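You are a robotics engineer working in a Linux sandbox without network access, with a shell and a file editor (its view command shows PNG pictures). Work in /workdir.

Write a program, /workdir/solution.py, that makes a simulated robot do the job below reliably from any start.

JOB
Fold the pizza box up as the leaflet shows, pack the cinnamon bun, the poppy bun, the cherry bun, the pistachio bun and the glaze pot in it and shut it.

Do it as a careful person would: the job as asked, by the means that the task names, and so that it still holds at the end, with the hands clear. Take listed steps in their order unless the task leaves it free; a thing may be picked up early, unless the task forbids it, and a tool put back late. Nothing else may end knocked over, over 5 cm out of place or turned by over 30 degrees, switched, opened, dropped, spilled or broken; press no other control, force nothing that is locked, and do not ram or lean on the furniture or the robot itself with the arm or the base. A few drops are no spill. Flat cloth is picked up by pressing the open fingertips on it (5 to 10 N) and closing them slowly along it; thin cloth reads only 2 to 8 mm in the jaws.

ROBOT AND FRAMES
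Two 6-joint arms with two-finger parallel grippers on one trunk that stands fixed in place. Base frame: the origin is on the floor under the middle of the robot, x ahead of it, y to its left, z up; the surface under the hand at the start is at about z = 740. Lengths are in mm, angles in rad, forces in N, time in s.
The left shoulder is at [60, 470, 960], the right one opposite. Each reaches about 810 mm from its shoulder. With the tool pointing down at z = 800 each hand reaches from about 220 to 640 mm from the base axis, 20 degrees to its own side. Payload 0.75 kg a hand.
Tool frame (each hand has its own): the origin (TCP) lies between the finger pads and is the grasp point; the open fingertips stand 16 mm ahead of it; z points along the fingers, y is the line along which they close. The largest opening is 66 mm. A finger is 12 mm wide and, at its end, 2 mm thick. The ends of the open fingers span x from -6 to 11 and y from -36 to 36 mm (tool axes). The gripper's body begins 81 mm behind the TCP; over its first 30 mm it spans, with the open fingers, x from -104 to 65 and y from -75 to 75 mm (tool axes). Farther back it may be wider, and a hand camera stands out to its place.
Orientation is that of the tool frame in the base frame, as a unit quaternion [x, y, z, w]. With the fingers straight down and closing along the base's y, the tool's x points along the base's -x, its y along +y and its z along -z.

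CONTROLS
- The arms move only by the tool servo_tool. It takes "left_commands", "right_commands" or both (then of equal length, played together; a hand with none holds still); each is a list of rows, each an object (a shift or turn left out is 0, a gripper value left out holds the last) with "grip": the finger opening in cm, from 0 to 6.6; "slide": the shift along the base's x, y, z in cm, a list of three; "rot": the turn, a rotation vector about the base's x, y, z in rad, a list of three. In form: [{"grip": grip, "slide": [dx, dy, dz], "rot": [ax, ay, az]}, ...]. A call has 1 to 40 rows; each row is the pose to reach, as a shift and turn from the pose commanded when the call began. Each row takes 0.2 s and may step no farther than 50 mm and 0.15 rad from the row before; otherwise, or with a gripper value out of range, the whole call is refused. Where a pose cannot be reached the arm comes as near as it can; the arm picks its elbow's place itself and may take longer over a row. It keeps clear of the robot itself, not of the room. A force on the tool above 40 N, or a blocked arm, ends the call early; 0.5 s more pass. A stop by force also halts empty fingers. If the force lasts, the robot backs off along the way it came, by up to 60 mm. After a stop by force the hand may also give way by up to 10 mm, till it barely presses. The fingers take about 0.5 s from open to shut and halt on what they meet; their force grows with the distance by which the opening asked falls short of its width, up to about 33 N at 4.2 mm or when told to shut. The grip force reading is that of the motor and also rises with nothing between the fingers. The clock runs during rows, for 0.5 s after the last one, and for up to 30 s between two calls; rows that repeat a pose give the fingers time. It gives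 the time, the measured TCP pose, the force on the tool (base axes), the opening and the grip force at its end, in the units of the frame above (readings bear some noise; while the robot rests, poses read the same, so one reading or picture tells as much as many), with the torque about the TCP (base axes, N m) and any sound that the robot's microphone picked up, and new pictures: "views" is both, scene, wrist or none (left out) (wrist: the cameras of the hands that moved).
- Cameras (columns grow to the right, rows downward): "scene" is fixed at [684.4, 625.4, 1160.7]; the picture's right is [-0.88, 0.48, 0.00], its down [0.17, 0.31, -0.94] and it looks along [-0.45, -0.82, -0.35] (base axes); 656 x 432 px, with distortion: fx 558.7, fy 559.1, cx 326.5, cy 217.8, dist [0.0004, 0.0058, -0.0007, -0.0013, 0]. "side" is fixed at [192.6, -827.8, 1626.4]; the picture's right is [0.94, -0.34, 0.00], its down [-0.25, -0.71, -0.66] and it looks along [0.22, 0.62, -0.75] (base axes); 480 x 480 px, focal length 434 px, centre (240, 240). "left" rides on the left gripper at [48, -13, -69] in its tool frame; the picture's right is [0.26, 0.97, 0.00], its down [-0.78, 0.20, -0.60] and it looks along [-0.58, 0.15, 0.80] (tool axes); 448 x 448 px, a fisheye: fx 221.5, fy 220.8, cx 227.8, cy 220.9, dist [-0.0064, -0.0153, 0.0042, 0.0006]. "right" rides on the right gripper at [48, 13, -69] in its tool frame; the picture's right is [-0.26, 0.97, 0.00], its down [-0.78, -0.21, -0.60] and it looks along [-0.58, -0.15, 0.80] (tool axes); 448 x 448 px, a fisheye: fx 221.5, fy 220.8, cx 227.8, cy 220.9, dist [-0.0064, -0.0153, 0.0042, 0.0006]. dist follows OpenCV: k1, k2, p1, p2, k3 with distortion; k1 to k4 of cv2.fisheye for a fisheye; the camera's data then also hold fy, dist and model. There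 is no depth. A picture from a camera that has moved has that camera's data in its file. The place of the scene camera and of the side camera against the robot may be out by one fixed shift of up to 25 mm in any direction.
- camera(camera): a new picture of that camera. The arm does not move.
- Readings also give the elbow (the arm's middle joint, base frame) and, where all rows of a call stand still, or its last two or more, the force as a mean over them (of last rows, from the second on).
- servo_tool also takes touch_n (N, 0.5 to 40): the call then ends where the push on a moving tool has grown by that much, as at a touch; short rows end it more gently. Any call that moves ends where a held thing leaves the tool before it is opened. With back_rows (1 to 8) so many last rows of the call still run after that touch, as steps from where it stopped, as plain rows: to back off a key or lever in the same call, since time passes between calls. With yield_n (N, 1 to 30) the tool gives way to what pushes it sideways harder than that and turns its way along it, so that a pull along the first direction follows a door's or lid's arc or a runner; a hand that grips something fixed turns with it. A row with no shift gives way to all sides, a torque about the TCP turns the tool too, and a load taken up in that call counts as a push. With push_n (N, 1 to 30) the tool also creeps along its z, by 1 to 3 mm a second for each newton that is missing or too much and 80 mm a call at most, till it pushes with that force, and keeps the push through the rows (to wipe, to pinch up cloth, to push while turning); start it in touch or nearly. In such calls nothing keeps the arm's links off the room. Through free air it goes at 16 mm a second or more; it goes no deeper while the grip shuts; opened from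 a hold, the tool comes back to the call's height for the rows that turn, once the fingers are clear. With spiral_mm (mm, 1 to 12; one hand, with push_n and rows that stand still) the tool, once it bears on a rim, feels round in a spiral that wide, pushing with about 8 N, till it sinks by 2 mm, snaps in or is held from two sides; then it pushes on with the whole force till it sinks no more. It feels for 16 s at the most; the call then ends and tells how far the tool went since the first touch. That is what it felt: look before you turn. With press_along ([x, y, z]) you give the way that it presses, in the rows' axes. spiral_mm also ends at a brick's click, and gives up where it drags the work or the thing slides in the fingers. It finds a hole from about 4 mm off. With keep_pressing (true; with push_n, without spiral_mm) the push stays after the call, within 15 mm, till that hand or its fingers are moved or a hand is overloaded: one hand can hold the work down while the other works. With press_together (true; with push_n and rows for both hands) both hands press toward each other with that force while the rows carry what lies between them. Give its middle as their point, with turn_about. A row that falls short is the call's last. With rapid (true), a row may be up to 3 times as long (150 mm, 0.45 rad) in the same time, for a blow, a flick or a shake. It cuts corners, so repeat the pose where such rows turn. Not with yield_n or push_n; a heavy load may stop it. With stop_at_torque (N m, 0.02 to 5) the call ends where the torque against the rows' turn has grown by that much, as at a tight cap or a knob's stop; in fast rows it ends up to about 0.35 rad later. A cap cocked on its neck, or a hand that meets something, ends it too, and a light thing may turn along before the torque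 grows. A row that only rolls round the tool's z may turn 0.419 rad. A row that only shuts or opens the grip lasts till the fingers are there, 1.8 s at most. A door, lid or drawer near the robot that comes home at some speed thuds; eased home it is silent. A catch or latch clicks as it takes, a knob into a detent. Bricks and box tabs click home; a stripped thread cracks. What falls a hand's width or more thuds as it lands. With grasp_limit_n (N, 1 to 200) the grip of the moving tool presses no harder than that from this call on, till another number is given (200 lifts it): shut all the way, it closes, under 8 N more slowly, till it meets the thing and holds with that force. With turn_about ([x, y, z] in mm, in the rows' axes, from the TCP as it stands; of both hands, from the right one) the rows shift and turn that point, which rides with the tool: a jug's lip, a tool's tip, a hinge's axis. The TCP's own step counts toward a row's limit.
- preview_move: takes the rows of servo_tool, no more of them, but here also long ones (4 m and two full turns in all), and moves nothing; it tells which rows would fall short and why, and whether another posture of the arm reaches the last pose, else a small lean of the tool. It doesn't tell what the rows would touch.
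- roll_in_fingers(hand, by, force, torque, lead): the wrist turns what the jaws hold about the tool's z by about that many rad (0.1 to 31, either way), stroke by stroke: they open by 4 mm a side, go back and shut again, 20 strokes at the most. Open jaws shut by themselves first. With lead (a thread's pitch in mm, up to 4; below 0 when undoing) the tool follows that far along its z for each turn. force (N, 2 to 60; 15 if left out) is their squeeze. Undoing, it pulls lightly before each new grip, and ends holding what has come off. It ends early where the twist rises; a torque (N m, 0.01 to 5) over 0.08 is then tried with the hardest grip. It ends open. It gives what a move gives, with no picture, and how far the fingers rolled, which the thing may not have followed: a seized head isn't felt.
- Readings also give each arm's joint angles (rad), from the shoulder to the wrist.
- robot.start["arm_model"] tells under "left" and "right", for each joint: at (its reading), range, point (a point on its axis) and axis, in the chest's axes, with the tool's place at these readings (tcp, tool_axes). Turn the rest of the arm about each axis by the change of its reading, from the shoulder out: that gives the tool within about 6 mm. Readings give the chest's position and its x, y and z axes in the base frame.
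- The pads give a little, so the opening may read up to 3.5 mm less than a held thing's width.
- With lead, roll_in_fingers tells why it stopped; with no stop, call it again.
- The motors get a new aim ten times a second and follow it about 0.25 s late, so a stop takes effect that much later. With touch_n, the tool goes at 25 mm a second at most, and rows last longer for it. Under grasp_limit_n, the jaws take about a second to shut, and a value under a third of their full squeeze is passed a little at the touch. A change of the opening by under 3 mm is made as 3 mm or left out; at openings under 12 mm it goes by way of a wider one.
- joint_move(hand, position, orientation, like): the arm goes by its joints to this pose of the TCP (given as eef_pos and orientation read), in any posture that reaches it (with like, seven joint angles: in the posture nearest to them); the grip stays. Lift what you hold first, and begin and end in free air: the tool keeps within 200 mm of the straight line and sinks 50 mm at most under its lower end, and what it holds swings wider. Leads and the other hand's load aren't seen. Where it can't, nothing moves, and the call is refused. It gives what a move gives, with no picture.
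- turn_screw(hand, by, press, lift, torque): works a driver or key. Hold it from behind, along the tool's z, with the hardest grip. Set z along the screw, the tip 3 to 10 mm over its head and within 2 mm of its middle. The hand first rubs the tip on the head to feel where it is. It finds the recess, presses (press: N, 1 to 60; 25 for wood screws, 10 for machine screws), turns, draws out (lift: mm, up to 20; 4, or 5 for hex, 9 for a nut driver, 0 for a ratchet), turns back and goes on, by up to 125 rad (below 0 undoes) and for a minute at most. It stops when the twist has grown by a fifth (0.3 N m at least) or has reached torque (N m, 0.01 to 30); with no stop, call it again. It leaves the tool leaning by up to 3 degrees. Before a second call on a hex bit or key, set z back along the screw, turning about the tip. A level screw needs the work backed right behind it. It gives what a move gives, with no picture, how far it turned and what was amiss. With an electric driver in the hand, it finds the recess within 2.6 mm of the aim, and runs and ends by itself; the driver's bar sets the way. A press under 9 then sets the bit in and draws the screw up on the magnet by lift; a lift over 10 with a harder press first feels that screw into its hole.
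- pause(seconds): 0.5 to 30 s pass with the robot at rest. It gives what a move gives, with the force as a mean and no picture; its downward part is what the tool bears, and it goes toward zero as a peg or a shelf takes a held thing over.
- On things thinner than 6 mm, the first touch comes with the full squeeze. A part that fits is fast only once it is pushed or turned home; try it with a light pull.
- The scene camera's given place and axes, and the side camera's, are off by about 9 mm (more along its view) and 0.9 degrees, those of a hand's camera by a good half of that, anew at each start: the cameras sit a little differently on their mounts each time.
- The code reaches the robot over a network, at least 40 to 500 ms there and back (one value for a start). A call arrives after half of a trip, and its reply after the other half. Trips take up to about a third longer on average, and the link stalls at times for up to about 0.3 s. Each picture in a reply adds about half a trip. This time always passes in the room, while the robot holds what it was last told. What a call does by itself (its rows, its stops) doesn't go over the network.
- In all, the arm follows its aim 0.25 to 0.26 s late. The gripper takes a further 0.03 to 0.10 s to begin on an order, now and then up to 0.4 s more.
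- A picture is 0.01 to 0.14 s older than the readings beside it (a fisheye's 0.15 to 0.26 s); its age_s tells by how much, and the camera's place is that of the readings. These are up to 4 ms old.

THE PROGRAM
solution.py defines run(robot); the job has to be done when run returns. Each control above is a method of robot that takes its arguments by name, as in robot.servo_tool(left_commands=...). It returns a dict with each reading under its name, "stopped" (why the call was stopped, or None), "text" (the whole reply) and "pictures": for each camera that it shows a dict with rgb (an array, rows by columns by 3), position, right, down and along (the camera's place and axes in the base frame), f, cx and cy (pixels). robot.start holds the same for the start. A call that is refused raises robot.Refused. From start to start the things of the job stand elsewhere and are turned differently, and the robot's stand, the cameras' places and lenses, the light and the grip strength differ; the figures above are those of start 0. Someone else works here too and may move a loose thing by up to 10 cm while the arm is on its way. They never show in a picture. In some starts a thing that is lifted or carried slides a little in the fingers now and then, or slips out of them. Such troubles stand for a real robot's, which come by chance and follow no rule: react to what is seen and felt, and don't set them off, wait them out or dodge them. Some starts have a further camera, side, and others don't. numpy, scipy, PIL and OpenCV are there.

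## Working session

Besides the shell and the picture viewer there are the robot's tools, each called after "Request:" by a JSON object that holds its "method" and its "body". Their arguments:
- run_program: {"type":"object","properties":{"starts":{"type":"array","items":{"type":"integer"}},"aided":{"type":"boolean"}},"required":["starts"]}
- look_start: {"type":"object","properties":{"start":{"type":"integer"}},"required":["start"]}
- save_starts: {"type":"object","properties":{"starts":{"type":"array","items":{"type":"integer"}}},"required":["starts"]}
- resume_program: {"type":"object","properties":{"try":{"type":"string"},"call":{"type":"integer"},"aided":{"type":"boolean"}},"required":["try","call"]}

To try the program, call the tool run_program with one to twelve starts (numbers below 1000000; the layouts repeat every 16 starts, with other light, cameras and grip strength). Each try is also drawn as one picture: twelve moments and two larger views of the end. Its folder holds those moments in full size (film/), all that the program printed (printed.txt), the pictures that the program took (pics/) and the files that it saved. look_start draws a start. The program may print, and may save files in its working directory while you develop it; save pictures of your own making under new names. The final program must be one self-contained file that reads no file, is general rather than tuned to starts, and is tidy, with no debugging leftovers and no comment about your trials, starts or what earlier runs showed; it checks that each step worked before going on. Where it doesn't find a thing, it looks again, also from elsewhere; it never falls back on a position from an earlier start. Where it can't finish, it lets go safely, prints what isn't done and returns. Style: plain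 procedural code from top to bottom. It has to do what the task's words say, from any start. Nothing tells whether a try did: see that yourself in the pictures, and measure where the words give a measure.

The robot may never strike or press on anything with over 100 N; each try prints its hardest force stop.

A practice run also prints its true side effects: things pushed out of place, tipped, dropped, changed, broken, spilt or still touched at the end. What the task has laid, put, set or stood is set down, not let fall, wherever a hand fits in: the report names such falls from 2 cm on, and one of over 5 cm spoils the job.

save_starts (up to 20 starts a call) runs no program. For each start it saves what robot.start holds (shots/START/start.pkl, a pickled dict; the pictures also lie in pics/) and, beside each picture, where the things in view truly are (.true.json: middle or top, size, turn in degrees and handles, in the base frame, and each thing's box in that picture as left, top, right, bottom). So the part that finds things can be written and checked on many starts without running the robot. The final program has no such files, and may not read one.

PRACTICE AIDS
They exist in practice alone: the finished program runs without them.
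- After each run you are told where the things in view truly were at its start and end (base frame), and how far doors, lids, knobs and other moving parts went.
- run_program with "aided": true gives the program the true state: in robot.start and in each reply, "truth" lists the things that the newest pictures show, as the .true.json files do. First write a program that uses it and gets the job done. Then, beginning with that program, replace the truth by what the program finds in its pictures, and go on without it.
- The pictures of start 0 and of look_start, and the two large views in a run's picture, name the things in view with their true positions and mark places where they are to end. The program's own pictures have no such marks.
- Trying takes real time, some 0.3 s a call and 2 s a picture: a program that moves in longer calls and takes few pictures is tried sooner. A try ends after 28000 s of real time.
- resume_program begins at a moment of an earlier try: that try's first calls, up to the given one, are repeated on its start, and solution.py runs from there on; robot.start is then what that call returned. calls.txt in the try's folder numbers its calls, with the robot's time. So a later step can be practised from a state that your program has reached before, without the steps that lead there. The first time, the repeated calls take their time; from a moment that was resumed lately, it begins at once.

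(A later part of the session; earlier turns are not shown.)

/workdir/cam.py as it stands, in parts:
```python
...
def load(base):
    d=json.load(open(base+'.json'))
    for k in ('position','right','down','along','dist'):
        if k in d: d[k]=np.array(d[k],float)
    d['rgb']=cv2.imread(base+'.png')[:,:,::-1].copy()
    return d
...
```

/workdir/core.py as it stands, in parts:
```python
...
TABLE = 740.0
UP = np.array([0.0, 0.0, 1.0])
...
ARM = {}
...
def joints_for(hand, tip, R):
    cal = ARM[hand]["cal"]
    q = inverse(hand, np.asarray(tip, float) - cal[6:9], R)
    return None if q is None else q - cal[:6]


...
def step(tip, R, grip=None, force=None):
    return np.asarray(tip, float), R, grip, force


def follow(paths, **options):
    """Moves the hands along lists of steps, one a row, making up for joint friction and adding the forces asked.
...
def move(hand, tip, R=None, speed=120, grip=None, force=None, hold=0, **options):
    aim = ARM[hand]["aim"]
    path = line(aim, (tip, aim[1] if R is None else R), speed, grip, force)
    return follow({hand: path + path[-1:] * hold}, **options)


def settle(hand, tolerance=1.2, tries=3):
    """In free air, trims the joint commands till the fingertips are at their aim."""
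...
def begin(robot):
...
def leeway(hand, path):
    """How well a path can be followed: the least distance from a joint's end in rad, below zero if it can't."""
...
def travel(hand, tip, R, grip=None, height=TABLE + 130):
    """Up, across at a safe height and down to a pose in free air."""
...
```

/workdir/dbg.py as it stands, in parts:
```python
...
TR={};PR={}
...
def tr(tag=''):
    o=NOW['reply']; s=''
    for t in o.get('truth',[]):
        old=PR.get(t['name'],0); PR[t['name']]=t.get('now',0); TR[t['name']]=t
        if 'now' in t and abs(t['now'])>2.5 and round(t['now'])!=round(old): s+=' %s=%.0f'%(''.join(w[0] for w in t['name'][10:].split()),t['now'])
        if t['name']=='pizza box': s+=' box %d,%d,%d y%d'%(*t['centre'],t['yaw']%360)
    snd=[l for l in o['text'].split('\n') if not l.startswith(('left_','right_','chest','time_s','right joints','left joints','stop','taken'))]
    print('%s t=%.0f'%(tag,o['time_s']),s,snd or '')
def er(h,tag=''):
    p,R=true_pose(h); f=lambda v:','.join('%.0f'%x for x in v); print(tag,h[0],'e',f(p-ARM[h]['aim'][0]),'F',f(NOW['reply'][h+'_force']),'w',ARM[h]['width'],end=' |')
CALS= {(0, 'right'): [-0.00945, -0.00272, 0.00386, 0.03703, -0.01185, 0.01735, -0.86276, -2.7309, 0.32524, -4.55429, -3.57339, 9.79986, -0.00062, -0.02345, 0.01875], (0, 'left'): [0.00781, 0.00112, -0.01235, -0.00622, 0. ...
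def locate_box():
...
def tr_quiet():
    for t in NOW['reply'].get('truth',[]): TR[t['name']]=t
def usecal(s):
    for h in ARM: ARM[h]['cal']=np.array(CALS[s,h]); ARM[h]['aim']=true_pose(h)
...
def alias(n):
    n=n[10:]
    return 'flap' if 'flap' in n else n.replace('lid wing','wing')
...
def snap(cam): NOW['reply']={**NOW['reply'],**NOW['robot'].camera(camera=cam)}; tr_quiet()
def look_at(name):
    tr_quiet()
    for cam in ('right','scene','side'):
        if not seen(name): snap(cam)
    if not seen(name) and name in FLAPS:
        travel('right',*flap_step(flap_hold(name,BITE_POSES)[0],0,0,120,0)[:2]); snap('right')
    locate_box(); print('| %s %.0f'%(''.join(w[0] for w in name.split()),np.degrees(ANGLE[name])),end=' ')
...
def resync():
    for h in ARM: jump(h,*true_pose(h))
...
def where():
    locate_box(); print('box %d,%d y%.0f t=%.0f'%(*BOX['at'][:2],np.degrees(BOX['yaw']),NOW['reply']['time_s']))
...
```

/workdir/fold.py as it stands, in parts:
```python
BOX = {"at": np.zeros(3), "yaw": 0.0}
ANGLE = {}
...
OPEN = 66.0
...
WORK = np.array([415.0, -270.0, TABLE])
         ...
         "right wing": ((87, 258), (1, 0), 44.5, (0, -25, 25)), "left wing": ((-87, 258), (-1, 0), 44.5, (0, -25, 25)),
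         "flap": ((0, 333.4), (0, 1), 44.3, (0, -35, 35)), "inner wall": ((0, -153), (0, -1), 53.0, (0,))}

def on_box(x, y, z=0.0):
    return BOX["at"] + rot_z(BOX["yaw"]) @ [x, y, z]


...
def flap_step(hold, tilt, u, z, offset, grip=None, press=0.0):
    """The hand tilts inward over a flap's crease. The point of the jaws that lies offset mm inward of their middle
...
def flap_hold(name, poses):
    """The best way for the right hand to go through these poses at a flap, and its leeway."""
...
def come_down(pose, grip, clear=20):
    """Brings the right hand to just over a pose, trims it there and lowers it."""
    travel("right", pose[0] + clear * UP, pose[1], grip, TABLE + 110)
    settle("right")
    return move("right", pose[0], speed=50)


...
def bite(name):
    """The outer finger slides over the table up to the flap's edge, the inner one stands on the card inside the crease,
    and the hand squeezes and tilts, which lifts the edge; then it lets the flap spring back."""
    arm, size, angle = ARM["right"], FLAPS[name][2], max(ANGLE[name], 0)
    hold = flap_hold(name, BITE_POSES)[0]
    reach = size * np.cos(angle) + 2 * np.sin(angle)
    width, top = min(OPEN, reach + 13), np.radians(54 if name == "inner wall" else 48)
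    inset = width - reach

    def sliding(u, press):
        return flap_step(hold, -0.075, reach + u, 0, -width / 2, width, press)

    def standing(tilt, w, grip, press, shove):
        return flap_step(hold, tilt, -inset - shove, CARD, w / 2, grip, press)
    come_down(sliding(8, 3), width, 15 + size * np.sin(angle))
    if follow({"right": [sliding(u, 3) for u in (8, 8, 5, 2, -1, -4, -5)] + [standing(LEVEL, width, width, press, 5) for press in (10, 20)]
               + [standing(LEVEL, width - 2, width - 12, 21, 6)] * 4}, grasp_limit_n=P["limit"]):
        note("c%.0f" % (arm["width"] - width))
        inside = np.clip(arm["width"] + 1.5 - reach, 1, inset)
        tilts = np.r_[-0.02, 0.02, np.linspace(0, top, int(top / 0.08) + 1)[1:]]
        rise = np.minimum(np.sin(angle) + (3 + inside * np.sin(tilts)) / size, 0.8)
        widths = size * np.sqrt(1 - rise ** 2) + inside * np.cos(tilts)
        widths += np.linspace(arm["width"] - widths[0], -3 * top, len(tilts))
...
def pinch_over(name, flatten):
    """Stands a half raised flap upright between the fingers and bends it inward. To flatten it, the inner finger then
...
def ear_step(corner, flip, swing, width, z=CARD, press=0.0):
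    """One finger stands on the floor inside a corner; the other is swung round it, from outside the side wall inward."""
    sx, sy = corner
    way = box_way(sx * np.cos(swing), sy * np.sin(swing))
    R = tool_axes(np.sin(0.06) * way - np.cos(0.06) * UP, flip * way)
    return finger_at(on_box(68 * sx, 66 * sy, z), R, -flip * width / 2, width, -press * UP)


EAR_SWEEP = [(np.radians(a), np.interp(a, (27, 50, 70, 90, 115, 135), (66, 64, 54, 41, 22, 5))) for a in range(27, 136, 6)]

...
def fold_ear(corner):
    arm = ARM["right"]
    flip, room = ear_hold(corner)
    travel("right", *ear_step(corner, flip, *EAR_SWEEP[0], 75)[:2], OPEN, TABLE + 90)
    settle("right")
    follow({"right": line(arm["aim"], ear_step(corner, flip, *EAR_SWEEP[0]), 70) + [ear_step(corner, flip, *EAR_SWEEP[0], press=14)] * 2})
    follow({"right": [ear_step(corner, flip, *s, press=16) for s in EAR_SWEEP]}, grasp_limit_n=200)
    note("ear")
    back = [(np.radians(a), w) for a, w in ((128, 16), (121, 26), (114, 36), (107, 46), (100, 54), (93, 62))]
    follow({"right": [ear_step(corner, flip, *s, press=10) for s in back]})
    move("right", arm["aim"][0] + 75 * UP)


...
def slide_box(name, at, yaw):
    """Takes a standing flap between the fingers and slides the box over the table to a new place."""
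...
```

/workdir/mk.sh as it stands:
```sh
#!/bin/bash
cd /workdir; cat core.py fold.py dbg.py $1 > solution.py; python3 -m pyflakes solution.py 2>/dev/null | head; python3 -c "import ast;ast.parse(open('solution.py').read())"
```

Request:
{"method": "run_program", "body": {"starts": [0,3], "aided": true}}

```text
start 0: the program ran to its end; ended at 720 s after 327 calls; force stops 0; side effects: bun box right dust is still touched; picture: runs/029_start0/film.png
truly, at the start (base frame, mm): pizza box middle [431.0, -176.0, 741.0], turned -175.0 degrees; cinnamon bun middle [328.0, 72.0, 762.0]; pizza box inside top [431.0, -178.0, 743.0], turned -175.0 degrees; poppy bun middle [294.0, 155.0, 762.0]; cherry bun middle [412.0, 106.0, 762.0]; pistachio bun middle [377.0, 189.0, 762.0]; glaze pot middle [495.0, 140.0, 764.0], turned -68.0 degrees; pizza box right front ear middle [302.0, -65.0, 741.0], turned to -0.0 degrees (shut 90.0, open 0.0); pizza box right side middle [313.0, -187.0, 741.0], turned to 0.0 degrees (shut 90.0, open 0.0); pizza box front wall middle [419.0, -54.0, 741.0], turned to -0.0 degrees (shut 90.0, open 0.0); pizza box wall top middle [416.0, -24.0, 741.0], turned to -0.0 degrees (shut 90.0, open 0.0); pizza box inner wall middle [414.0, 5.0, 741.0], turned to 0.0 degrees (shut 90.0, open 0.0); dark serving board middle [394.0, 148.0, 745.0], turned -68.0 degrees; pizza box right back ear middle [325.0, -309.0, 741.0], turned to 0.0 degrees (shut 90.0, open 0.0); pizza box back wall middle [442.0, -299.0, 741.0], turned to -0.0 degrees (shut 90.0, open 0.0); pizza box left front ear middle [537.0, -43.0, 741.0], turned to -0.0 degrees (shut 90.0, open 0.0)
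truly, at the end (base frame, mm): pizza box middle [388.0, -448.0, 742.0], turned 127.0 degrees; cinnamon bun middle [328.0, 72.0, 762.0]; pizza box inside top [387.0, -449.0, 743.0], turned 127.0 degrees; poppy bun middle [294.0, 155.0, 762.0]; cherry bun middle [412.0, 106.0, 762.0]; pistachio bun middle [377.0, 189.0, 762.0]; glaze pot middle [495.0, 140.0, 764.0], turned -68.0 degrees; pizza box left back ear middle [350.0, -570.0, 776.0], turned to 68.8 degrees (shut 90.0, open 0.0); pizza box left side middle [449.0, -529.0, 767.0], turned to 69.6 degrees (shut 90.0, open 0.0); pizza box back wall middle [290.0, -522.0, 742.0], turned to -0.0 degrees (shut 90.0, open 0.0); pizza box right back ear middle [259.0, -450.0, 776.0], turned to 66.2 degrees (shut 90.0, open 0.0); pizza box left lid wing middle [245.0, -666.0, 762.0], turned to 85.8 degrees (shut 90.0, open 0.0); pizza box lid middle [195.0, -593.0, 741.0], turned to -0.1 degrees (shut 90.0, open 0.0); pizza box right side middle [328.0, -367.0, 766.0], turned to 69.1 degrees (shut 90.0, open 0.0); pizza box right lid wing middle [149.0, -537.0, 756.0], turned to 136.4 degrees (shut 90.0, open 0.0); pizza box left front ear middle [547.0, -455.0, 767.0], turned to 0.5 degrees (shut 90.0, open 0.0)
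truly, parts that move: pizza box right front ear turns from 90 (shut) to 0 (open) degrees: -0 at the start, -9.4 to 1.2 on the way, 0.9 at the end; pizza box right side turns from 90 (shut) to 0 (open) degrees: 0 at the start, 0 to 136.1 on the way, 69.1 at the end; pizza box front wall turns from 90 (shut) to 0 (open) degrees: -0 at the start, -0.3 to 0.6 on the way, 0.2 at the end; pizza box wall top turns from 90 (shut) to 0 (open) degrees: -0 at the start, -0 to 155.6 on the way, 64.4 at the end; pizza box inner wall turns from 90 (shut) to 0 (open) degrees: 0 at the start, -0.9 to 17.2 on the way, 4.9 at the end; pizza box right back ear turns from 90 (shut) to 0 (open) degrees: 0 at the start, -1.3 to 127.9 on the way, 66.2 at the end; pizza box back wall turns from 90 (shut) to 0 (open) degrees: -0 at the start, -0.4 to 0.7 on the way, -0 at the end; pizza box left front ear turns from 90 (shut) to 0 (open) degrees: -0 at the start, -8.2 to 1.7 on the way, 0.5 at the end
box 415,-263 y187 t=10
| iw -0 c-1 t-16=5 | iw 5 c-1 t-2=62 | iw 26 c-11 t-17=119 | iw 59 | iw 58 r1.8=90 o=141 f=164 | iw 89 box 413,-267 y179 t=121
| f 0 c-1 SHORT ['stopped in row 13 (right hand): the held thing left the tool; the commanded pose is now the measured one']
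t-14=25 | f 25 c-11 t-7=82 | f 46 | f 46 r1.8=90 o=135 | f 70 box 423,-268 y178 t=209
| rw 1 c-0 t-15=0 | rw 0 c-2 t-17=0 | rw 0 c-1 t-17=0 | rw 0 c-1 SHORT ['stopped in row 13 (right hand): the held thing left the tool; the commanded pose is now the measured one']
t-15=26 | rw 26 | rw 26 c-1 t-14=115 SHORT ['stopped in row 1 (right hand): the held thing left the tool; the commanded pose is now the measured one']
| rw 64 r1.9=91 o=137 f=166 | rw 89 box 431,-268 y181 t=367
| lw 0 c-0 t-15=6 | lw 6 c-1 t-16=20 | lw 20 c-10 t-6=76 | lw 41 r1.9=90 o=138 f=156 | lw 85 r1.8=90 o=139 f=153 | lw 87 box 398,-254 y176 t=482
| rs 1 c-1 SHORT ['stopped in row 13 (right hand): the held thing left the tool; the commanded pose is now the measured one']
t-13=24 | rs 24 c-11 t-11=79 | rs 43 r1.8=89 o=136 | rs 70 box 431,-255 y173 t=555
| ls 1 | ls 1 c-1 t-15=16 | ls 16 c0 t-5=66 | ls 34 r1.9=89 o=136 | ls 70 box 387,-268 y178 t=644
box 409,-267 y179 t=656
| lfe -1 SHORT ['stopped in row 17 (right hand): the arm was blocked; the commanded pose is now the measured one']
ear SHORT ['stopped in row 4 (right hand): the arm was blocked; the commanded pose is now the measured one']
| rfe -1 ear | rbe -1 ear | lbe -1 SHORT ['stopped in row 20 (right hand): the held thing left the tool; the commanded pose is now the measured one']
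ear  t=720  box 388,-448,742 y127 lbe=69 ls=70 rbe=66 llw=86 rs=69 rlw=136

start 3: the program ran to its end; ended at 727 s after 319 calls; force stops 0; side effects: none; picture: runs/029_start3/film.png
truly, at the start (base frame, mm): pizza box middle [392.0, -210.0, 741.0], turned -167.0 degrees; cinnamon bun middle [327.0, 106.0, 762.0]; pizza box inside top [392.0, -212.0, 743.0], turned -167.0 degrees; poppy bun middle [328.0, 196.0, 762.0]; cherry bun middle [418.0, 105.0, 762.0]; pistachio bun middle [418.0, 195.0, 762.0]; glaze pot middle [507.0, 105.0, 764.0], turned -90.0 degrees; dark serving board middle [418.0, 150.0, 745.0], turned -90.0 degrees; pizza box right side middle [277.0, -237.0, 741.0], turned to 0.0 degrees (shut 90.0, open 0.0); pizza box right front ear middle [249.0, -118.0, 741.0], turned to -0.0 degrees (shut 90.0, open 0.0); pizza box inner wall middle [350.0, -33.0, 741.0], turned to 0.0 degrees (shut 90.0, open 0.0); pizza box front wall middle [364.0, -90.0, 741.0], turned to -0.0 degrees (shut 90.0, open 0.0); pizza box wall top middle [357.0, -61.0, 741.0], turned to -0.0 degrees (shut 90.0, open 0.0); pizza box right back ear middle [305.0, -357.0, 741.0], turned to 0.0 degrees (shut 90.0, open 0.0); pizza box left front ear middle [479.0, -64.0, 741.0], turned to -0.0 degrees (shut 90.0, open 0.0); pizza box left side middle [507.0, -183.0, 741.0], turned to 0.0 degrees (shut 90.0, open 0.0)
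truly, at the end (base frame, mm): pizza box middle [415.0, -275.0, 741.0], turned 179.0 degrees; cinnamon bun middle [327.0, 106.0, 762.0]; pizza box inside top [415.0, -277.0, 743.0], turned 179.0 degrees; poppy bun middle [328.0, 196.0, 762.0]; cherry bun middle [418.0, 105.0, 762.0]; pistachio bun middle [418.0, 195.0, 762.0]; glaze pot middle [507.0, 105.0, 764.0], turned -90.0 degrees; pizza box left back ear middle [488.0, -381.0, 776.0], turned to 69.2 degrees (shut 90.0, open 0.0); pizza box back wall middle [412.0, -398.0, 742.0], turned to 0.0 degrees (shut 90.0, open 0.0); pizza box left side middle [516.0, -278.0, 766.0], turned to 69.5 degrees (shut 90.0, open 0.0); pizza box right back ear middle [337.0, -378.0, 776.0], turned to 67.3 degrees (shut 90.0, open 0.0); pizza box left lid wing middle [497.0, -522.0, 762.0], turned to 87.6 degrees (shut 90.0, open 0.0); pizza box lid middle [409.0, -516.0, 742.0], turned to -0.0 degrees (shut 90.0, open 0.0); pizza box right side middle [315.0, -273.0, 766.0], turned to 69.5 degrees (shut 90.0, open 0.0); pizza box left front ear middle [494.0, -171.0, 776.0], turned to 65.0 degrees (shut 90.0, open 0.0); pizza box right lid wing middle [321.0, -518.0, 762.0], turned to 87.2 degrees (shut 90.0, open 0.0)
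truly, parts that move: pizza box right side turns from 90 (shut) to 0 (open) degrees: 0 at the start, 0 to 136.1 on the way, 69.5 at the end; pizza box right front ear turns from 90 (shut) to 0 (open) degrees: -0 at the start, -1.4 to 132.4 on the way, 68.4 at the end; pizza box inner wall turns from 90 (shut) to 0 (open) degrees: 0 at the start, 0 to 148.6 on the way, 82.6 at the end; pizza box front wall turns from 90 (shut) to 0 (open) degrees: -0 at the start, -1.5 to 1.3 on the way, 0.2 at the end; pizza box wall top turns from 90 (shut) to 0 (open) degrees: -0 at the start, -0 to 23.6 on the way, 8.3 at the end; pizza box right back ear turns from 90 (shut) to 0 (open) degrees: 0 at the start, -1.3 to 129.1 on the way, 67.3 at the end; pizza box left front ear turns from 90 (shut) to 0 (open) degrees: -0 at the start, -1 to 125.3 on the way, 65 at the end; pizza box left side turns from 90 (shut) to 0 (open) degrees: 0 at the start, 0 to 134.6 on the way, 69.5 at the end
box 409,-269 y193 t=12
| iw -0 c-0 t-16=8 | iw 8 c-1 t-3=65 | iw 22 c-2 t-3=96 | iw 50 r2.0=90 o=140 f=168 | iw 98 box 424,-319 y196 t=115
| f 0 | f 0 c-0 SHORT ['stopped in row 13 (right hand): the held thing left the tool; the commanded pose is now the measured one']
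t-16=25 | f 25 c-10 t-5=80 | f 45 | f 45 r2.0=89 o=135 | f 70 box 421,-271 y177 t=228
| rw 1 c-7 t-17=1 | rw 1 c-2 t-15=1 | rw 1 c-1 t-17=1 | rw 1 c-0 t-6=52 | rw 30 | rw 30 r2.0=88 o=140 f=163 | rw 88 box 427,-273 y179 t=376
| lw 1 c0 SHORT ['stopped in row 13 (right hand): the held thing left the tool; the commanded pose is now the measured one']
t-15=24 | lw 24 c-10 t-6=80 | lw 45 r2.0=90 o=137 SHORT ['stopped in row 11 (right hand): the held thing left the tool; the commanded pose is now the measured one']
f=146 | lw 82 r2.0=90 o=138 f=156 | lw 88 box 390,-265 y174 t=476
| rs 1 c-0 t-2=59 SHORT ['stopped in row 1 (right hand): the held thing left the tool; the commanded pose is now the measured one']
| rs 27 | rs 27 c-7 t-2=89 | rs 44 r2.0=90 o=136 | rs 71 box 427,-274 y177 t=567
| ls 1 c-0 SHORT ['stopped in row 13 (right hand): the held thing left the tool; the commanded pose is now the measured one']
t-14=22 | ls 22 c-2 t-7=73 | ls 40 r2.0=89 o=135 | ls 70 box 401,-273 y176 t=642
box 410,-273 y179 t=655
| lfe -0 SHORT ['stopped in row 20 (right hand): the held thing left the tool; the commanded pose is now the measured one']
ear | rfe -1 ear | rbe -1 ear | lbe -1 ear  t=726  box 415,-275,741 y179 lbe=69 ls=70 rbe=67 llw=88 rs=70 lfe=65 rlw=87
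```

```bash
cd /workdir && grep -n "blocked" runs/029_start0/calls.txt | head; tail -32 runs/029_start0/calls.txt | cut -c1-200; ls runs/029_start0/film runs/029_start0/pics | head -40
```

```text
296 656.7 s servo_tool
297 658.2 s joint_move
298 659.5 s servo_tool
299 661.9 s servo_tool
300 666.0 s servo_tool
301 667.3 s servo_tool
302 668.8 s servo_tool
303 669.8 s servo_tool
304 672.2 s joint_move
305 673.6 s servo_tool
306 675.9 s servo_tool
307 680.6 s servo_tool
308 682.8 s servo_tool
309 684.3 s servo_tool
310 685.3 s servo_tool
311 687.0 s servo_tool
312 688.1 s servo_tool
313 690.5 s servo_tool
314 696.0 s servo_tool
315 698.2 s servo_tool
316 699.7 s servo_tool
317 700.6 s servo_tool
318 702.9 s joint_move
319 704.0 s servo_tool
320 705.1 s servo_tool
321 706.3 s servo_tool
322 707.4 s servo_tool
323 709.8 s servo_tool
324 715.9 s servo_tool
325 718.2 s servo_tool
326 719.8 s servo_tool
327 720.0 s camera
runs/029_start0/film:
00_0s.png
01_20s.png
02_68s.png
03_94s.png
04_129s.png
05_172s.png
06_237s.png
07_304s.png
08_434s.png
09_510s.png
10_666s.png
11_720s.png

runs/029_start0/pics:
000_left.json
000_left.png
000_right.json
000_right.png
000_scene.json
000_scene.png
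000_side.json
000_side.png
007_right.json
007_right.png
008_scene.json
008_scene.png
009_side.json
009_side.png
013_right.json
013_right.png
075_right.json
075_right.png
076_scene.json
076_scene.png
077_side.json
077_side.png
080_right.json
080_right.png
110_right.json
```

View /workdir/runs/029_start3/film.png

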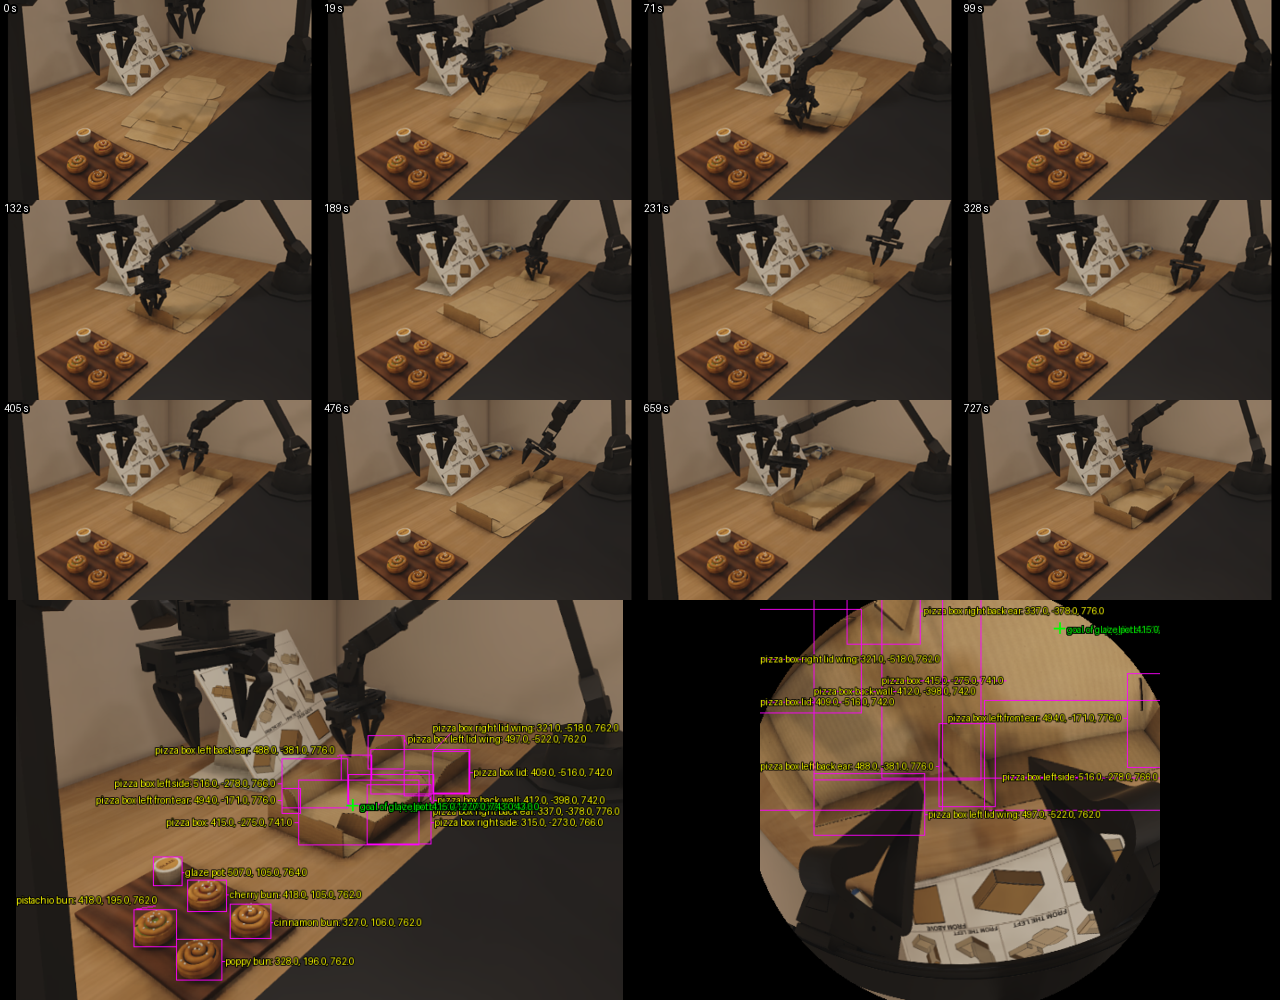

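View /workdir/runs/029_start0/film/10_666s.png

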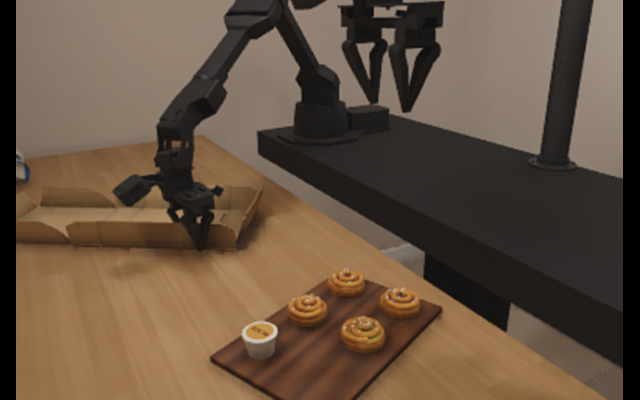

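```bash
cd /workdir && cat > tmp/t.py <<'E'
exec(open('core.py').read()+open('fold.py').read()+open('dbg.py').read())
for h in ('left','right'): ARM[h]={'cal':np.array(CALS[0,h])}
for at,yaw in (((409,-267),179),((412,-282),177),((444,-246),174)):
    BOX['at']=np.array([*at,TABLE]); BOX['yaw']=np.radians(yaw)
    for c in ((-1,-1),(1,-1),(1,1),(-1,1)):
        print(at,c,[(f,round(leeway('right',[ear_step(c,f,*EAR_SWEEP[0],75)]+[ear_step(c,f,*s) for s in EAR_SWEEP[::3]]),2),np.degrees([joints_for('right',*ear_step(c,f,*s)[:2])[5] for s in (EAR_SWEEP[0],EAR_SWEEP[-1])]).round()) for f in (1,-1)])
E
python3 tmp/t.py; grep -n "lfe" -A3 runs/029_start0/printed.txt | cut -c1-300; python3 - <<'E'
import pickle
s=pickle.load(open('/workdir/shots/0/start.pkl','rb'))
for j in s['arm_model']['right']['joints'] if 'joints' in s['arm_model']['right'] else [s['arm_model']['right']]: print(j)
E
```

```text
(409, -267) (-1, -1) [(1, np.float64(0.32), array([ 95., -15.])), (-1, -1.0, array([-84., 164.]))]
(409, -267) (1, -1) [(1, np.float64(0.37), array([-20.,  88.])), (-1, -1.0, array([160., -90.]))]
(409, -267) (1, 1) [(1, -1.0, array([-90., 169.])), (-1, np.float64(0.27), array([ 89., -10.]))]
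(409, -267) (-1, 1) [(1, -1.0, array([ 136., -114.])), (-1, np.float64(0.5), array([-44.,  65.]))]
(412, -282) (-1, -1) [(1, np.float64(0.34), array([ 95., -16.])), (-1, -1.0, array([-84., 164.]))]
(412, -282) (1, -1) [(1, np.float64(0.36), array([-20.,  88.])), (-1, -1.0, array([160., -90.]))]
(412, -282) (1, 1) [(1, -1.0, array([-90., 169.])), (-1, np.float64(0.26), array([ 89., -10.]))]
(412, -282) (-1, 1) [(1, -1.0, array([ 135., -115.])), (-1, np.float64(0.51), array([-44.,  65.]))]
(444, -246) (-1, -1) [(1, np.float64(0.17), array([ 99., -11.])), (-1, -1.0, array([-80., 169.]))]
(444, -246) (1, -1) [(1, np.float64(0.48), array([-16.,  93.])), (-1, -1.0, array([164., -86.]))]
(444, -246) (1, 1) [(1, -1.0, array([-83., 175.])), (-1, np.float64(0.36), array([96., -5.]))]
(444, -246) (-1, 1) [(1, -1.0, array([ 141., -109.])), (-1, np.float64(0.41), array([-38.,  70.]))]
13:| lfe -1 SHORT ['stopped in row 17 (right hand): the arm was blocked; the commanded pose is now the measured one']
14-ear SHORT ['stopped in row 4 (right hand): the arm was blocked; the commanded pose is now the measured one']
15-| rfe -1 ear | rbe -1 ear | lbe -1 SHORT ['stopped in row 20 (right hand): the held thing left the tool; the commanded pose is now the measured one']
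16-ear  t=720  box 388,-448,742 y127 lbe=69 ls=70 rbe=66 llw=86 rs=69 rlw=136 
{'at': [0.90583, 0.29479, 0.0, 1.37829, 0.00035, 1.48021, 0.90199], 'range': [[-3.05433, 3.05433], [-1.81514, 1.22173], [0.0, 0.0], [0.03491, 3.10669], [-3.05433, 3.05433], [-1.8326, 2.19911], [-3.05433, 3.05433]], 'point': [[60.0, -470.0, -48.1], [60.0, -470.0, 0.0], [60.0, -470.0, 0.0], [148.9, -356.6, 269.8], [271.7, -200.0, 249.3], [333.1, -121.7, 239.1], [332.3, -122.7, 134.4]], 'axis': [[0.0, 0.0, 1.0], [-0.7869, 0.617, 0.0], [0.0, 0.0, 0.0], [-0.7869, 0.617, 0.0], [0.6138, 0.7828, -0.1021], [-0.7869, 0.6171, 0.0004], [-0.0075, -0.009, -0.9999]], 'slides': [False, False, False, False, False, False, False], 'tcp': [331.7, -123.5, 39.4], 'tool_axes': [[-1.0, -0.0029, 0.0067], [-0.003, 1.0, -0.0089], [-0.0067, -0.009, -0.9999]]}
```

```bash
cd /workdir
python3 - <<'E'
s=open('fold.py').read()
s=s.replace('''"inner wall": ((0, -153), (0, -1), 53.0, (0,))}''','''"inner wall": ((0, -156.3), (0, -1), 49.7, (0,)),
         "front wall": ((0, -96.5), (0, -1), 61.0, (0,))}''')
s=s.replace('''width, top = min(OPEN, reach + 13), np.radians(54 if name == "inner wall" else 48)''','''width, top = min(OPEN, reach + {"inner wall": 4.5, "front wall": 30}.get(name, 13)), np.radians(48)''')
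s=s.replace('''come_down(sliding(8, 3), width, 15 + size * np.sin(angle))''','''come_down(sliding(8, 3), width, 15 + size * np.sin(angle) + 45 * (name == "front wall"))''')
open('fold.py','w').write(s)
d=open('dbg.py').read()
d+='''def ang(*names):
    tr_quiet(); print(' '.join('%s=%.0f'%(''.join(w[0] for w in n.split()),[t['now'] for k,t in TR.items() if alias(k)==n][0]) for n in names if any(alias(k)==n for k in TR)),end='; ')
FW=('front wall','wall top','inner wall','left front ear','right front ear','left side','right side')
'''
open('dbg.py','w').write(d)
E
tail -4 runs/029_start3/calls.txt
cat > tmp/r.py <<'E'
def run(robot):
    begin(robot); usecal(3); resync(); snap('scene'); snap('right'); locate_box()
    for i in range(5):
        look_at('front wall'); ang(*FW)
        if ANGLE['front wall']>np.radians(48): break
        bite('front wall'); ang(*FW); where()
    snap('scene')
E
./mk.sh tmp/r.py
```

```text
316 722.6 s servo_tool
317 724.8 s servo_tool
318 726.4 s servo_tool
319 726.8 s camera
```

Request:
{"method": "resume_program", "body": {"try": "029_start3", "call": 318, "aided": true}}

```text
start 3: the program ran to its end; ended at 808 s after 33 calls; force stops 0; side effects: none; picture: runs/030_start3/film.png
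truly, at the start (base frame, mm): pizza box middle [392.0, -210.0, 741.0], turned -167.0 degrees; cinnamon bun middle [327.0, 106.0, 762.0]; pizza box inside top [392.0, -212.0, 743.0], turned -167.0 degrees; poppy bun middle [328.0, 196.0, 762.0]; cherry bun middle [418.0, 105.0, 762.0]; pistachio bun middle [418.0, 195.0, 762.0]; glaze pot middle [507.0, 105.0, 764.0], turned -90.0 degrees; dark serving board middle [418.0, 150.0, 745.0], turned -90.0 degrees; pizza box right side middle [277.0, -237.0, 741.0], turned to 0.0 degrees (shut 90.0, open 0.0); pizza box right front ear middle [249.0, -118.0, 741.0], turned to -0.0 degrees (shut 90.0, open 0.0); pizza box inner wall middle [350.0, -33.0, 741.0], turned to 0.0 degrees (shut 90.0, open 0.0); pizza box front wall middle [364.0, -90.0, 741.0], turned to -0.0 degrees (shut 90.0, open 0.0); pizza box wall top middle [357.0, -61.0, 741.0], turned to -0.0 degrees (shut 90.0, open 0.0); pizza box right back ear middle [305.0, -357.0, 741.0], turned to 0.0 degrees (shut 90.0, open 0.0); pizza box left front ear middle [479.0, -64.0, 741.0], turned to -0.0 degrees (shut 90.0, open 0.0); pizza box left side middle [507.0, -183.0, 741.0], turned to 0.0 degrees (shut 90.0, open 0.0)
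truly, at the end (base frame, mm): pizza box middle [413.0, -317.0, 742.0], turned -179.0 degrees; cinnamon bun middle [327.0, 106.0, 762.0]; pizza box inside top [413.0, -319.0, 743.0], turned -179.0 degrees; poppy bun middle [328.0, 196.0, 762.0]; cherry bun middle [418.0, 105.0, 762.0]; pistachio bun middle [418.0, 195.0, 762.0]; glaze pot middle [507.0, 105.0, 764.0], turned -90.0 degrees; pizza box inner wall middle [412.0, -200.0, 808.0], turned to 70.5 degrees (shut 90.0, open 0.0); pizza box wall top middle [411.0, -185.0, 785.0], turned to 9.1 degrees (shut 90.0, open 0.0); pizza box front wall middle [412.0, -203.0, 762.0], turned to 50.2 degrees (shut 90.0, open 0.0); pizza box left front ear middle [487.0, -213.0, 776.0], turned to 70.7 degrees (shut 90.0, open 0.0); pizza box right front ear middle [336.0, -215.0, 776.0], turned to 70.6 degrees (shut 90.0, open 0.0); pizza box left side middle [514.0, -316.0, 766.0], turned to 68.5 degrees (shut 90.0, open 0.0); pizza box right side middle [312.0, -318.0, 766.0], turned to 68.5 degrees (shut 90.0, open 0.0); pizza box left back ear middle [490.0, -420.0, 776.0], turned to 68.3 degrees (shut 90.0, open 0.0); pizza box right back ear middle [338.0, -423.0, 776.0], turned to 66.7 degrees (shut 90.0, open 0.0)
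truly, parts that move: pizza box right side turns from 90 (shut) to 0 (open) degrees: 0 at the start, 0 to 136.1 on the way, 68.5 at the end; pizza box right front ear turns from 90 (shut) to 0 (open) degrees: -0 at the start, -1.4 to 132.4 on the way, 70.6 at the end; pizza box inner wall turns from 90 (shut) to 0 (open) degrees: 0 at the start, 0 to 148.6 on the way, 70.5 at the end; pizza box front wall turns from 90 (shut) to 0 (open) degrees: -0 at the start, -1.5 to 99.6 on the way, 50.2 at the end; pizza box wall top turns from 90 (shut) to 0 (open) degrees: -0 at the start, -0 to 23.6 on the way, 9.1 at the end; pizza box right back ear turns from 90 (shut) to 0 (open) degrees: 0 at the start, -1.3 to 129.1 on the way, 66.7 at the end; pizza box left front ear turns from 90 (shut) to 0 (open) degrees: -0 at the start, -1 to 125.3 on the way, 70.7 at the end; pizza box left side turns from 90 (shut) to 0 (open) degrees: 0 at the start, 0 to 134.6 on the way, 68.5 at the end
| fw 0 fw=0 wt=8 iw=83 lfe=65 rfe=68 ls=70 rs=70; c-2 t-7=38 fw=17 wt=10 iw=88 lfe=66 rfe=69 ls=69 rs=70; box 415,-286 y179 t=760
| fw 17 fw=17 wt=10 iw=88 lfe=66 rfe=69 ls=69 rs=70; c-5 t-4=66 fw=35 wt=10 iw=81 lfe=66 rfe=69 ls=68 rs=68; box 414,-299 y180 t=789
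| fw 35 fw=35 wt=10 iw=81 lfe=66 rfe=69 ls=68 rs=68; c-12 t-15=100 fw=50 wt=9 iw=70 lfe=71 rfe=71 ls=68 rs=68; box 413,-317 y181 t=807
| fw 50 fw=50 wt=9 iw=70 lfe=71 rfe=71 ls=68 rs=68;
```

```bash
cd /workdir && tail -3 runs/030_start3/calls.txt
cat > tmp/r.py <<'E'
def run(robot):
    begin(robot); usecal(3); resync(); snap('scene'); snap('right'); locate_box()
    arm=ARM['right']; name='front wall'
    a0=ANGLE[name]; psi0=a0+ANGLE['inner wall']
    hold=flap_hold(name,[(0.6,10,110,25),(0.6,10,80,25),(0,-30,50,25),(0,0,22,0)])[0]; print(hold)
    def pose(psi,press,lift=0):
        d=np.degrees(psi); a=np.interp(d,(np.degrees(psi0),205),(a0,np.radians(88)))
        size=np.interp(d,(200,260),(59.5,54))
        s=size*np.cos(a)+37*np.cos(psi)+1.5*np.sin(psi); z=1.5+size*np.sin(a)+37*np.sin(psi)-1.5*np.cos(psi)
        w=np.interp(d,(200,215,230,245,260),(50,40,28,17,9))
        return flap_step(hold,np.interp(d,(150,200),(0.6,0)),s,z+lift,w/2,w,press)
    p=pose(psi0,0,25); travel('right',p[0],p[1],50,TABLE+125); settle('right')
    path=[pose(psi0,0,l) for l in (18,12,6,0)]+[pose(psi,np.interp(np.degrees(psi),(130,220),(2,10))) for psi in np.arange(psi0,np.radians(261),np.radians(5))]
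    for i in range(0,len(path),4):
        follow({'right':path[i:i+4]},grasp_limit_n=200); er('right'); ang(*FW); where()
        if i in (8,16,24): snap('scene')
    p=path[-1]
    follow({'right':[step(p[0],p[1],0,-12*UP)]*5}); er('right'); ang(*FW); tr()
    move('right',p[0],grip=30,hold=3); move('right',p[0]+80*UP); ang(*FW); tr()
    snap('scene'); snap('right')
E
./mk.sh tmp/r.py
```

```text
349 805.9 s servo_tool
350 807.3 s servo_tool
351 807.7 s camera
```

Request:
{"method": "resume_program", "body": {"try": "030_start3", "call": 350, "aided": true}}

```text
start 3: the program ran to its end; ended at 834 s after 22 calls; force stops 5, the hardest at 44 N; side effects: none; picture: runs/031_start3/film.png
truly, at the start (base frame, mm): pizza box middle [392.0, -210.0, 741.0], turned -167.0 degrees; cinnamon bun middle [327.0, 106.0, 762.0]; pizza box inside top [392.0, -212.0, 743.0], turned -167.0 degrees; poppy bun middle [328.0, 196.0, 762.0]; cherry bun middle [418.0, 105.0, 762.0]; pistachio bun middle [418.0, 195.0, 762.0]; glaze pot middle [507.0, 105.0, 764.0], turned -90.0 degrees; dark serving board middle [418.0, 150.0, 745.0], turned -90.0 degrees; pizza box right side middle [277.0, -237.0, 741.0], turned to 0.0 degrees (shut 90.0, open 0.0); pizza box right front ear middle [249.0, -118.0, 741.0], turned to -0.0 degrees (shut 90.0, open 0.0); pizza box inner wall middle [350.0, -33.0, 741.0], turned to 0.0 degrees (shut 90.0, open 0.0); pizza box front wall middle [364.0, -90.0, 741.0], turned to -0.0 degrees (shut 90.0, open 0.0); pizza box wall top middle [357.0, -61.0, 741.0], turned to -0.0 degrees (shut 90.0, open 0.0); pizza box right back ear middle [305.0, -357.0, 741.0], turned to 0.0 degrees (shut 90.0, open 0.0); pizza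 box left front ear middle [479.0, -64.0, 741.0], turned to -0.0 degrees (shut 90.0, open 0.0); pizza box left side middle [507.0, -183.0, 741.0], turned to 0.0 degrees (shut 90.0, open 0.0)
truly, at the end (base frame, mm): pizza box middle [423.0, -331.0, 742.0], turned -180.0 degrees; cinnamon bun middle [327.0, 106.0, 762.0]; pizza box inside top [423.0, -333.0, 743.0], turned -180.0 degrees; poppy bun middle [328.0, 196.0, 762.0]; cherry bun middle [418.0, 105.0, 762.0]; pistachio bun middle [418.0, 195.0, 762.0]; glaze pot middle [507.0, 105.0, 764.0], turned -90.0 degrees; pizza box inner wall middle [423.0, -217.0, 801.0], turned to 88.0 degrees (shut 90.0, open 0.0); pizza box wall top middle [423.0, -197.0, 783.0], turned to 10.5 degrees (shut 90.0, open 0.0); pizza box front wall middle [423.0, -217.0, 761.0], turned to 47.2 degrees (shut 90.0, open 0.0); pizza box right front ear middle [350.0, -232.0, 776.0], turned to 77.2 degrees (shut 90.0, open 0.0); pizza box left front ear middle [497.0, -231.0, 776.0], turned to 77.4 degrees (shut 90.0, open 0.0); pizza box right side middle [323.0, -332.0, 767.0], turned to 71.1 degrees (shut 90.0, open 0.0); pizza box left side middle [524.0, -331.0, 767.0], turned to 70.3 degrees (shut 90.0, open 0.0); pizza box right back ear middle [349.0, -436.0, 775.0], turned to 66.4 degrees (shut 90.0, open 0.0); pizza box left back ear middle [498.0, -435.0, 776.0], turned to 68.0 degrees (shut 90.0, open 0.0)
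truly, parts that move: pizza box right side turns from 90 (shut) to 0 (open) degrees: 0 at the start, 0 to 85.7 on the way, 71.1 at the end; pizza box right front ear turns from 90 (shut) to 0 (open) degrees: -0 at the start, -0 to 145.3 on the way, 77.2 at the end; pizza box inner wall turns from 90 (shut) to 0 (open) degrees: 0 at the start, 0 to 95.2 on the way, 88 at the end; pizza box front wall turns from 90 (shut) to 0 (open) degrees: -0 at the start, -0 to 99.6 on the way, 47.2 at the end; pizza box wall top turns from 90 (shut) to 0 (open) degrees: -0 at the start, -0 to 12.4 on the way, 10.5 at the end; pizza box right back ear turns from 90 (shut) to 0 (open) degrees: 0 at the start, 0 to 67.3 on the way, 66.4 at the end; pizza box left front ear turns from 90 (shut) to 0 (open) degrees: -0 at the start, -0 to 145.1 on the way, 77.4 at the end; pizza box left side turns from 90 (shut) to 0 (open) degrees: 0 at the start, 0 to 85.7 on the way, 70.3 at the end
('front wall', 1, 0, 0)
 r e 2,-1,1 F 2,1,5 w 48.7 |fw=46 wt=9 iw=81 lfe=69 rfe=70 ls=68 rs=68; box 413,-317 y181 t=815
 r e -1,1,-1 F 10,5,-3 w 48.7 |fw=50 wt=10 iw=87 lfe=73 rfe=73 ls=68 rs=68; box 412,-318 y181 t=817
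 r e -1,4,4 F -12,-4,10 w 50.1 |fw=60 wt=10 iw=88 lfe=87 rfe=87 ls=68 rs=68; box 411,-318 y181 t=819
 r e -0,2,10 F -15,-9,21 w 51.0 |fw=72 wt=10 iw=87 lfe=105 rfe=105 ls=69 rs=69; box 412,-318 y181 t=821
 r e 4,-3,10 F -5,-5,24 w 47.6 |fw=93 wt=10 iw=86 lfe=145 rfe=145 ls=85 rs=85; box 416,-308 y181 t=824
SHORT ['stopped in row 5 (right hand): the force on the tool passed its limit at 42 N (the readings are from after the stop); the commanded pose is now the me']
 r e 0,0,0 F -0,1,2 w 51.5 |fw=93 wt=9 iw=87 lfe=145 rfe=145 ls=85 rs=85; box 417,-309 y181 t=826
SHORT ['stopped in row 4 (right hand): the force on the tool passed its limit at 40 N (the readings are from after the stop); the commanded pose is now the me']
 r e 0,0,0 F -2,2,7 w 42.8 |fw=93 wt=8 iw=89 lfe=144 rfe=145 ls=86 rs=86; box 421,-315 y180 t=827
SHORT ['stopped in row 3 (right hand): the force on the tool passed its limit at 44 N (the readings are from after the stop); the commanded pose is now the me']
 r e 0,0,0 F 1,5,5 w 18.2 |fw=78 wt=12 iw=89 lfe=118 rfe=118 ls=77 rs=77; box 422,-312 y180 t=829
SHORT ['stopped in row 4 (right hand): the force on the tool passed its limit at 40 N (the readings are from after the stop); the commanded pose is now the me']
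 r e 0,0,0 F -2,0,3 w 0.0 |fw=60 wt=12 iw=93 lfe=94 rfe=94 ls=75 rs=75;  t=830  box 422,-313,742 y180 iw=93 wt=12 fw=60 lfe=94 rfe=94 ls=75 rs=75 lbe=68 rbe=66 
SHORT ['stopped in row 4 (right hand): the force on the tool passed its limit at 40 N (the readings are from after the stop); the commanded pose is now the me']
fw=47 wt=10 iw=88 lfe=77 rfe=77 ls=70 rs=71;  t=833  box 423,-331,742 y180 iw=88 wt=10 fw=47 rfe=77 lfe=77 rs=71 ls=70
```

```bash
cd /workdir && awk '$2>650 && $2<660' runs/029_start3/calls.txt; python3 - <<'E'
s=open('fold.py').read()
s=s.replace('on_box(68 * sx, 66 * sy, z)','on_box(70 * sx, 50 * sy, z)')
s=s.replace('''EAR_SWEEP = [(np.radians(a), np.interp(a, (27, 50, 70, 90, 115, 135), (66, 64, 54, 41, 22, 5))) for a in range(27, 136, 6)]''',
'''EAR_SWEEP = [(np.radians(a), np.interp(a, (33, 78, 90, 105, 120, 135, 153), (66, 66, 58, 45, 30, 17, 2))) for a in range(33, 154, 6)]''')
s=s.replace('((128, 16), (121, 26), (114, 36), (107, 46), (100, 54), (93, 62))','((147, 12), (140, 22), (133, 32), (126, 41), (119, 49), (112, 56), (105, 62))')
s+='''

def roll_over():
    """A fingertip presses the inner wall down over the ears, which draws the front wall upright; then the jaws close
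    on the doubled wall till its tabs are home."""
    arm, name = ARM["right"], "front wall"
    raised, start = ANGLE[name], ANGLE[name] + ANGLE["inner wall"]
    hold = flap_hold(name, [(0.6, 10, 110, 25), (0.6, 10, 80, 25), (0, -30, 50, 25), (0, 0, 22, 0)])[0]

    def pressing(slope, press, lift=0):
        degrees = np.degrees(slope)
        wall = np.interp(degrees, (np.degrees(start), 205), (raised, np.radians(88)))
        size = np.interp(degrees, (200, 260), (59.5, 54))
        u = size * np.cos(wall) + 37 * np.cos(slope) + 1.5 * np.sin(slope)
        z = 1.5 + size * np.sin(wall) + 37 * np.sin(slope) - 1.5 * np.cos(slope)
        width = np.interp(degrees, (200, 215, 230, 245, 260), (50, 40, 28, 17, 9))
        return flap_step(hold, np.interp(degrees, (150, 200), (0.6, 0)), u, z + lift, width / 2, width, press)
    travel("right", *pressing(start, 0, 25)[:2], 50, TABLE + 125)
    settle("right")
    path = [pressing(start, 0, lift) for lift in (18, 12, 6, 0)]
    path += [pressing(slope, np.interp(slope, (2.3, 3.8), (2, 10))) for slope in np.arange(start, np.radians(261), 0.087)]
    for i in range(0, len(path), 4):
        ok = follow({"right": path[i:i + 4]}, grasp_limit_n=200); er("right"); ang(*FW); where()
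        if not ok: break
    else:
        follow({"right": [step(*path[-1][:2], 0, -12 * UP)] * 5}); er("right"); ang(*FW); tr()
    move("right", arm["aim"][0], grip=max(30, arm["width"]), hold=3)
    move("right", arm["aim"][0] + 80 * UP)
'''
open('fold.py','w').write(s)
E
cat > tmp/r.py <<'E'
def run(robot):
    begin(robot); usecal(3); resync(); snap('scene'); snap('right'); locate_box()
    for n in ('right side','left side'):
        look_at(n); pinch_over(n,True); ang(*FW,'right back ear','left back ear'); where()
    slide_box('inner wall',WORK,np.pi); where()
    for c,n in (((-1,-1),'left front ear'),((1,-1),'right front ear'),((1,1),'right back ear'),((-1,1),'left back ear')):
        look_at(n); fold_ear(c)
    ang(*FW,'right back ear','left back ear'); where()
    for i in range(5):
        look_at('front wall')
        if ANGLE['front wall']>np.radians(48): break
        bite('front wall'); ang(*FW); where()
    roll_over()
    snap('scene'); snap('right')
E
./mk.sh tmp/r.py
```

```text
282 652.0 s servo_tool
283 653.6 s servo_tool
284 655.1 s servo_tool
285 656.1 s servo_tool
286 657.8 s joint_move
287 659.3 s servo_tool
```

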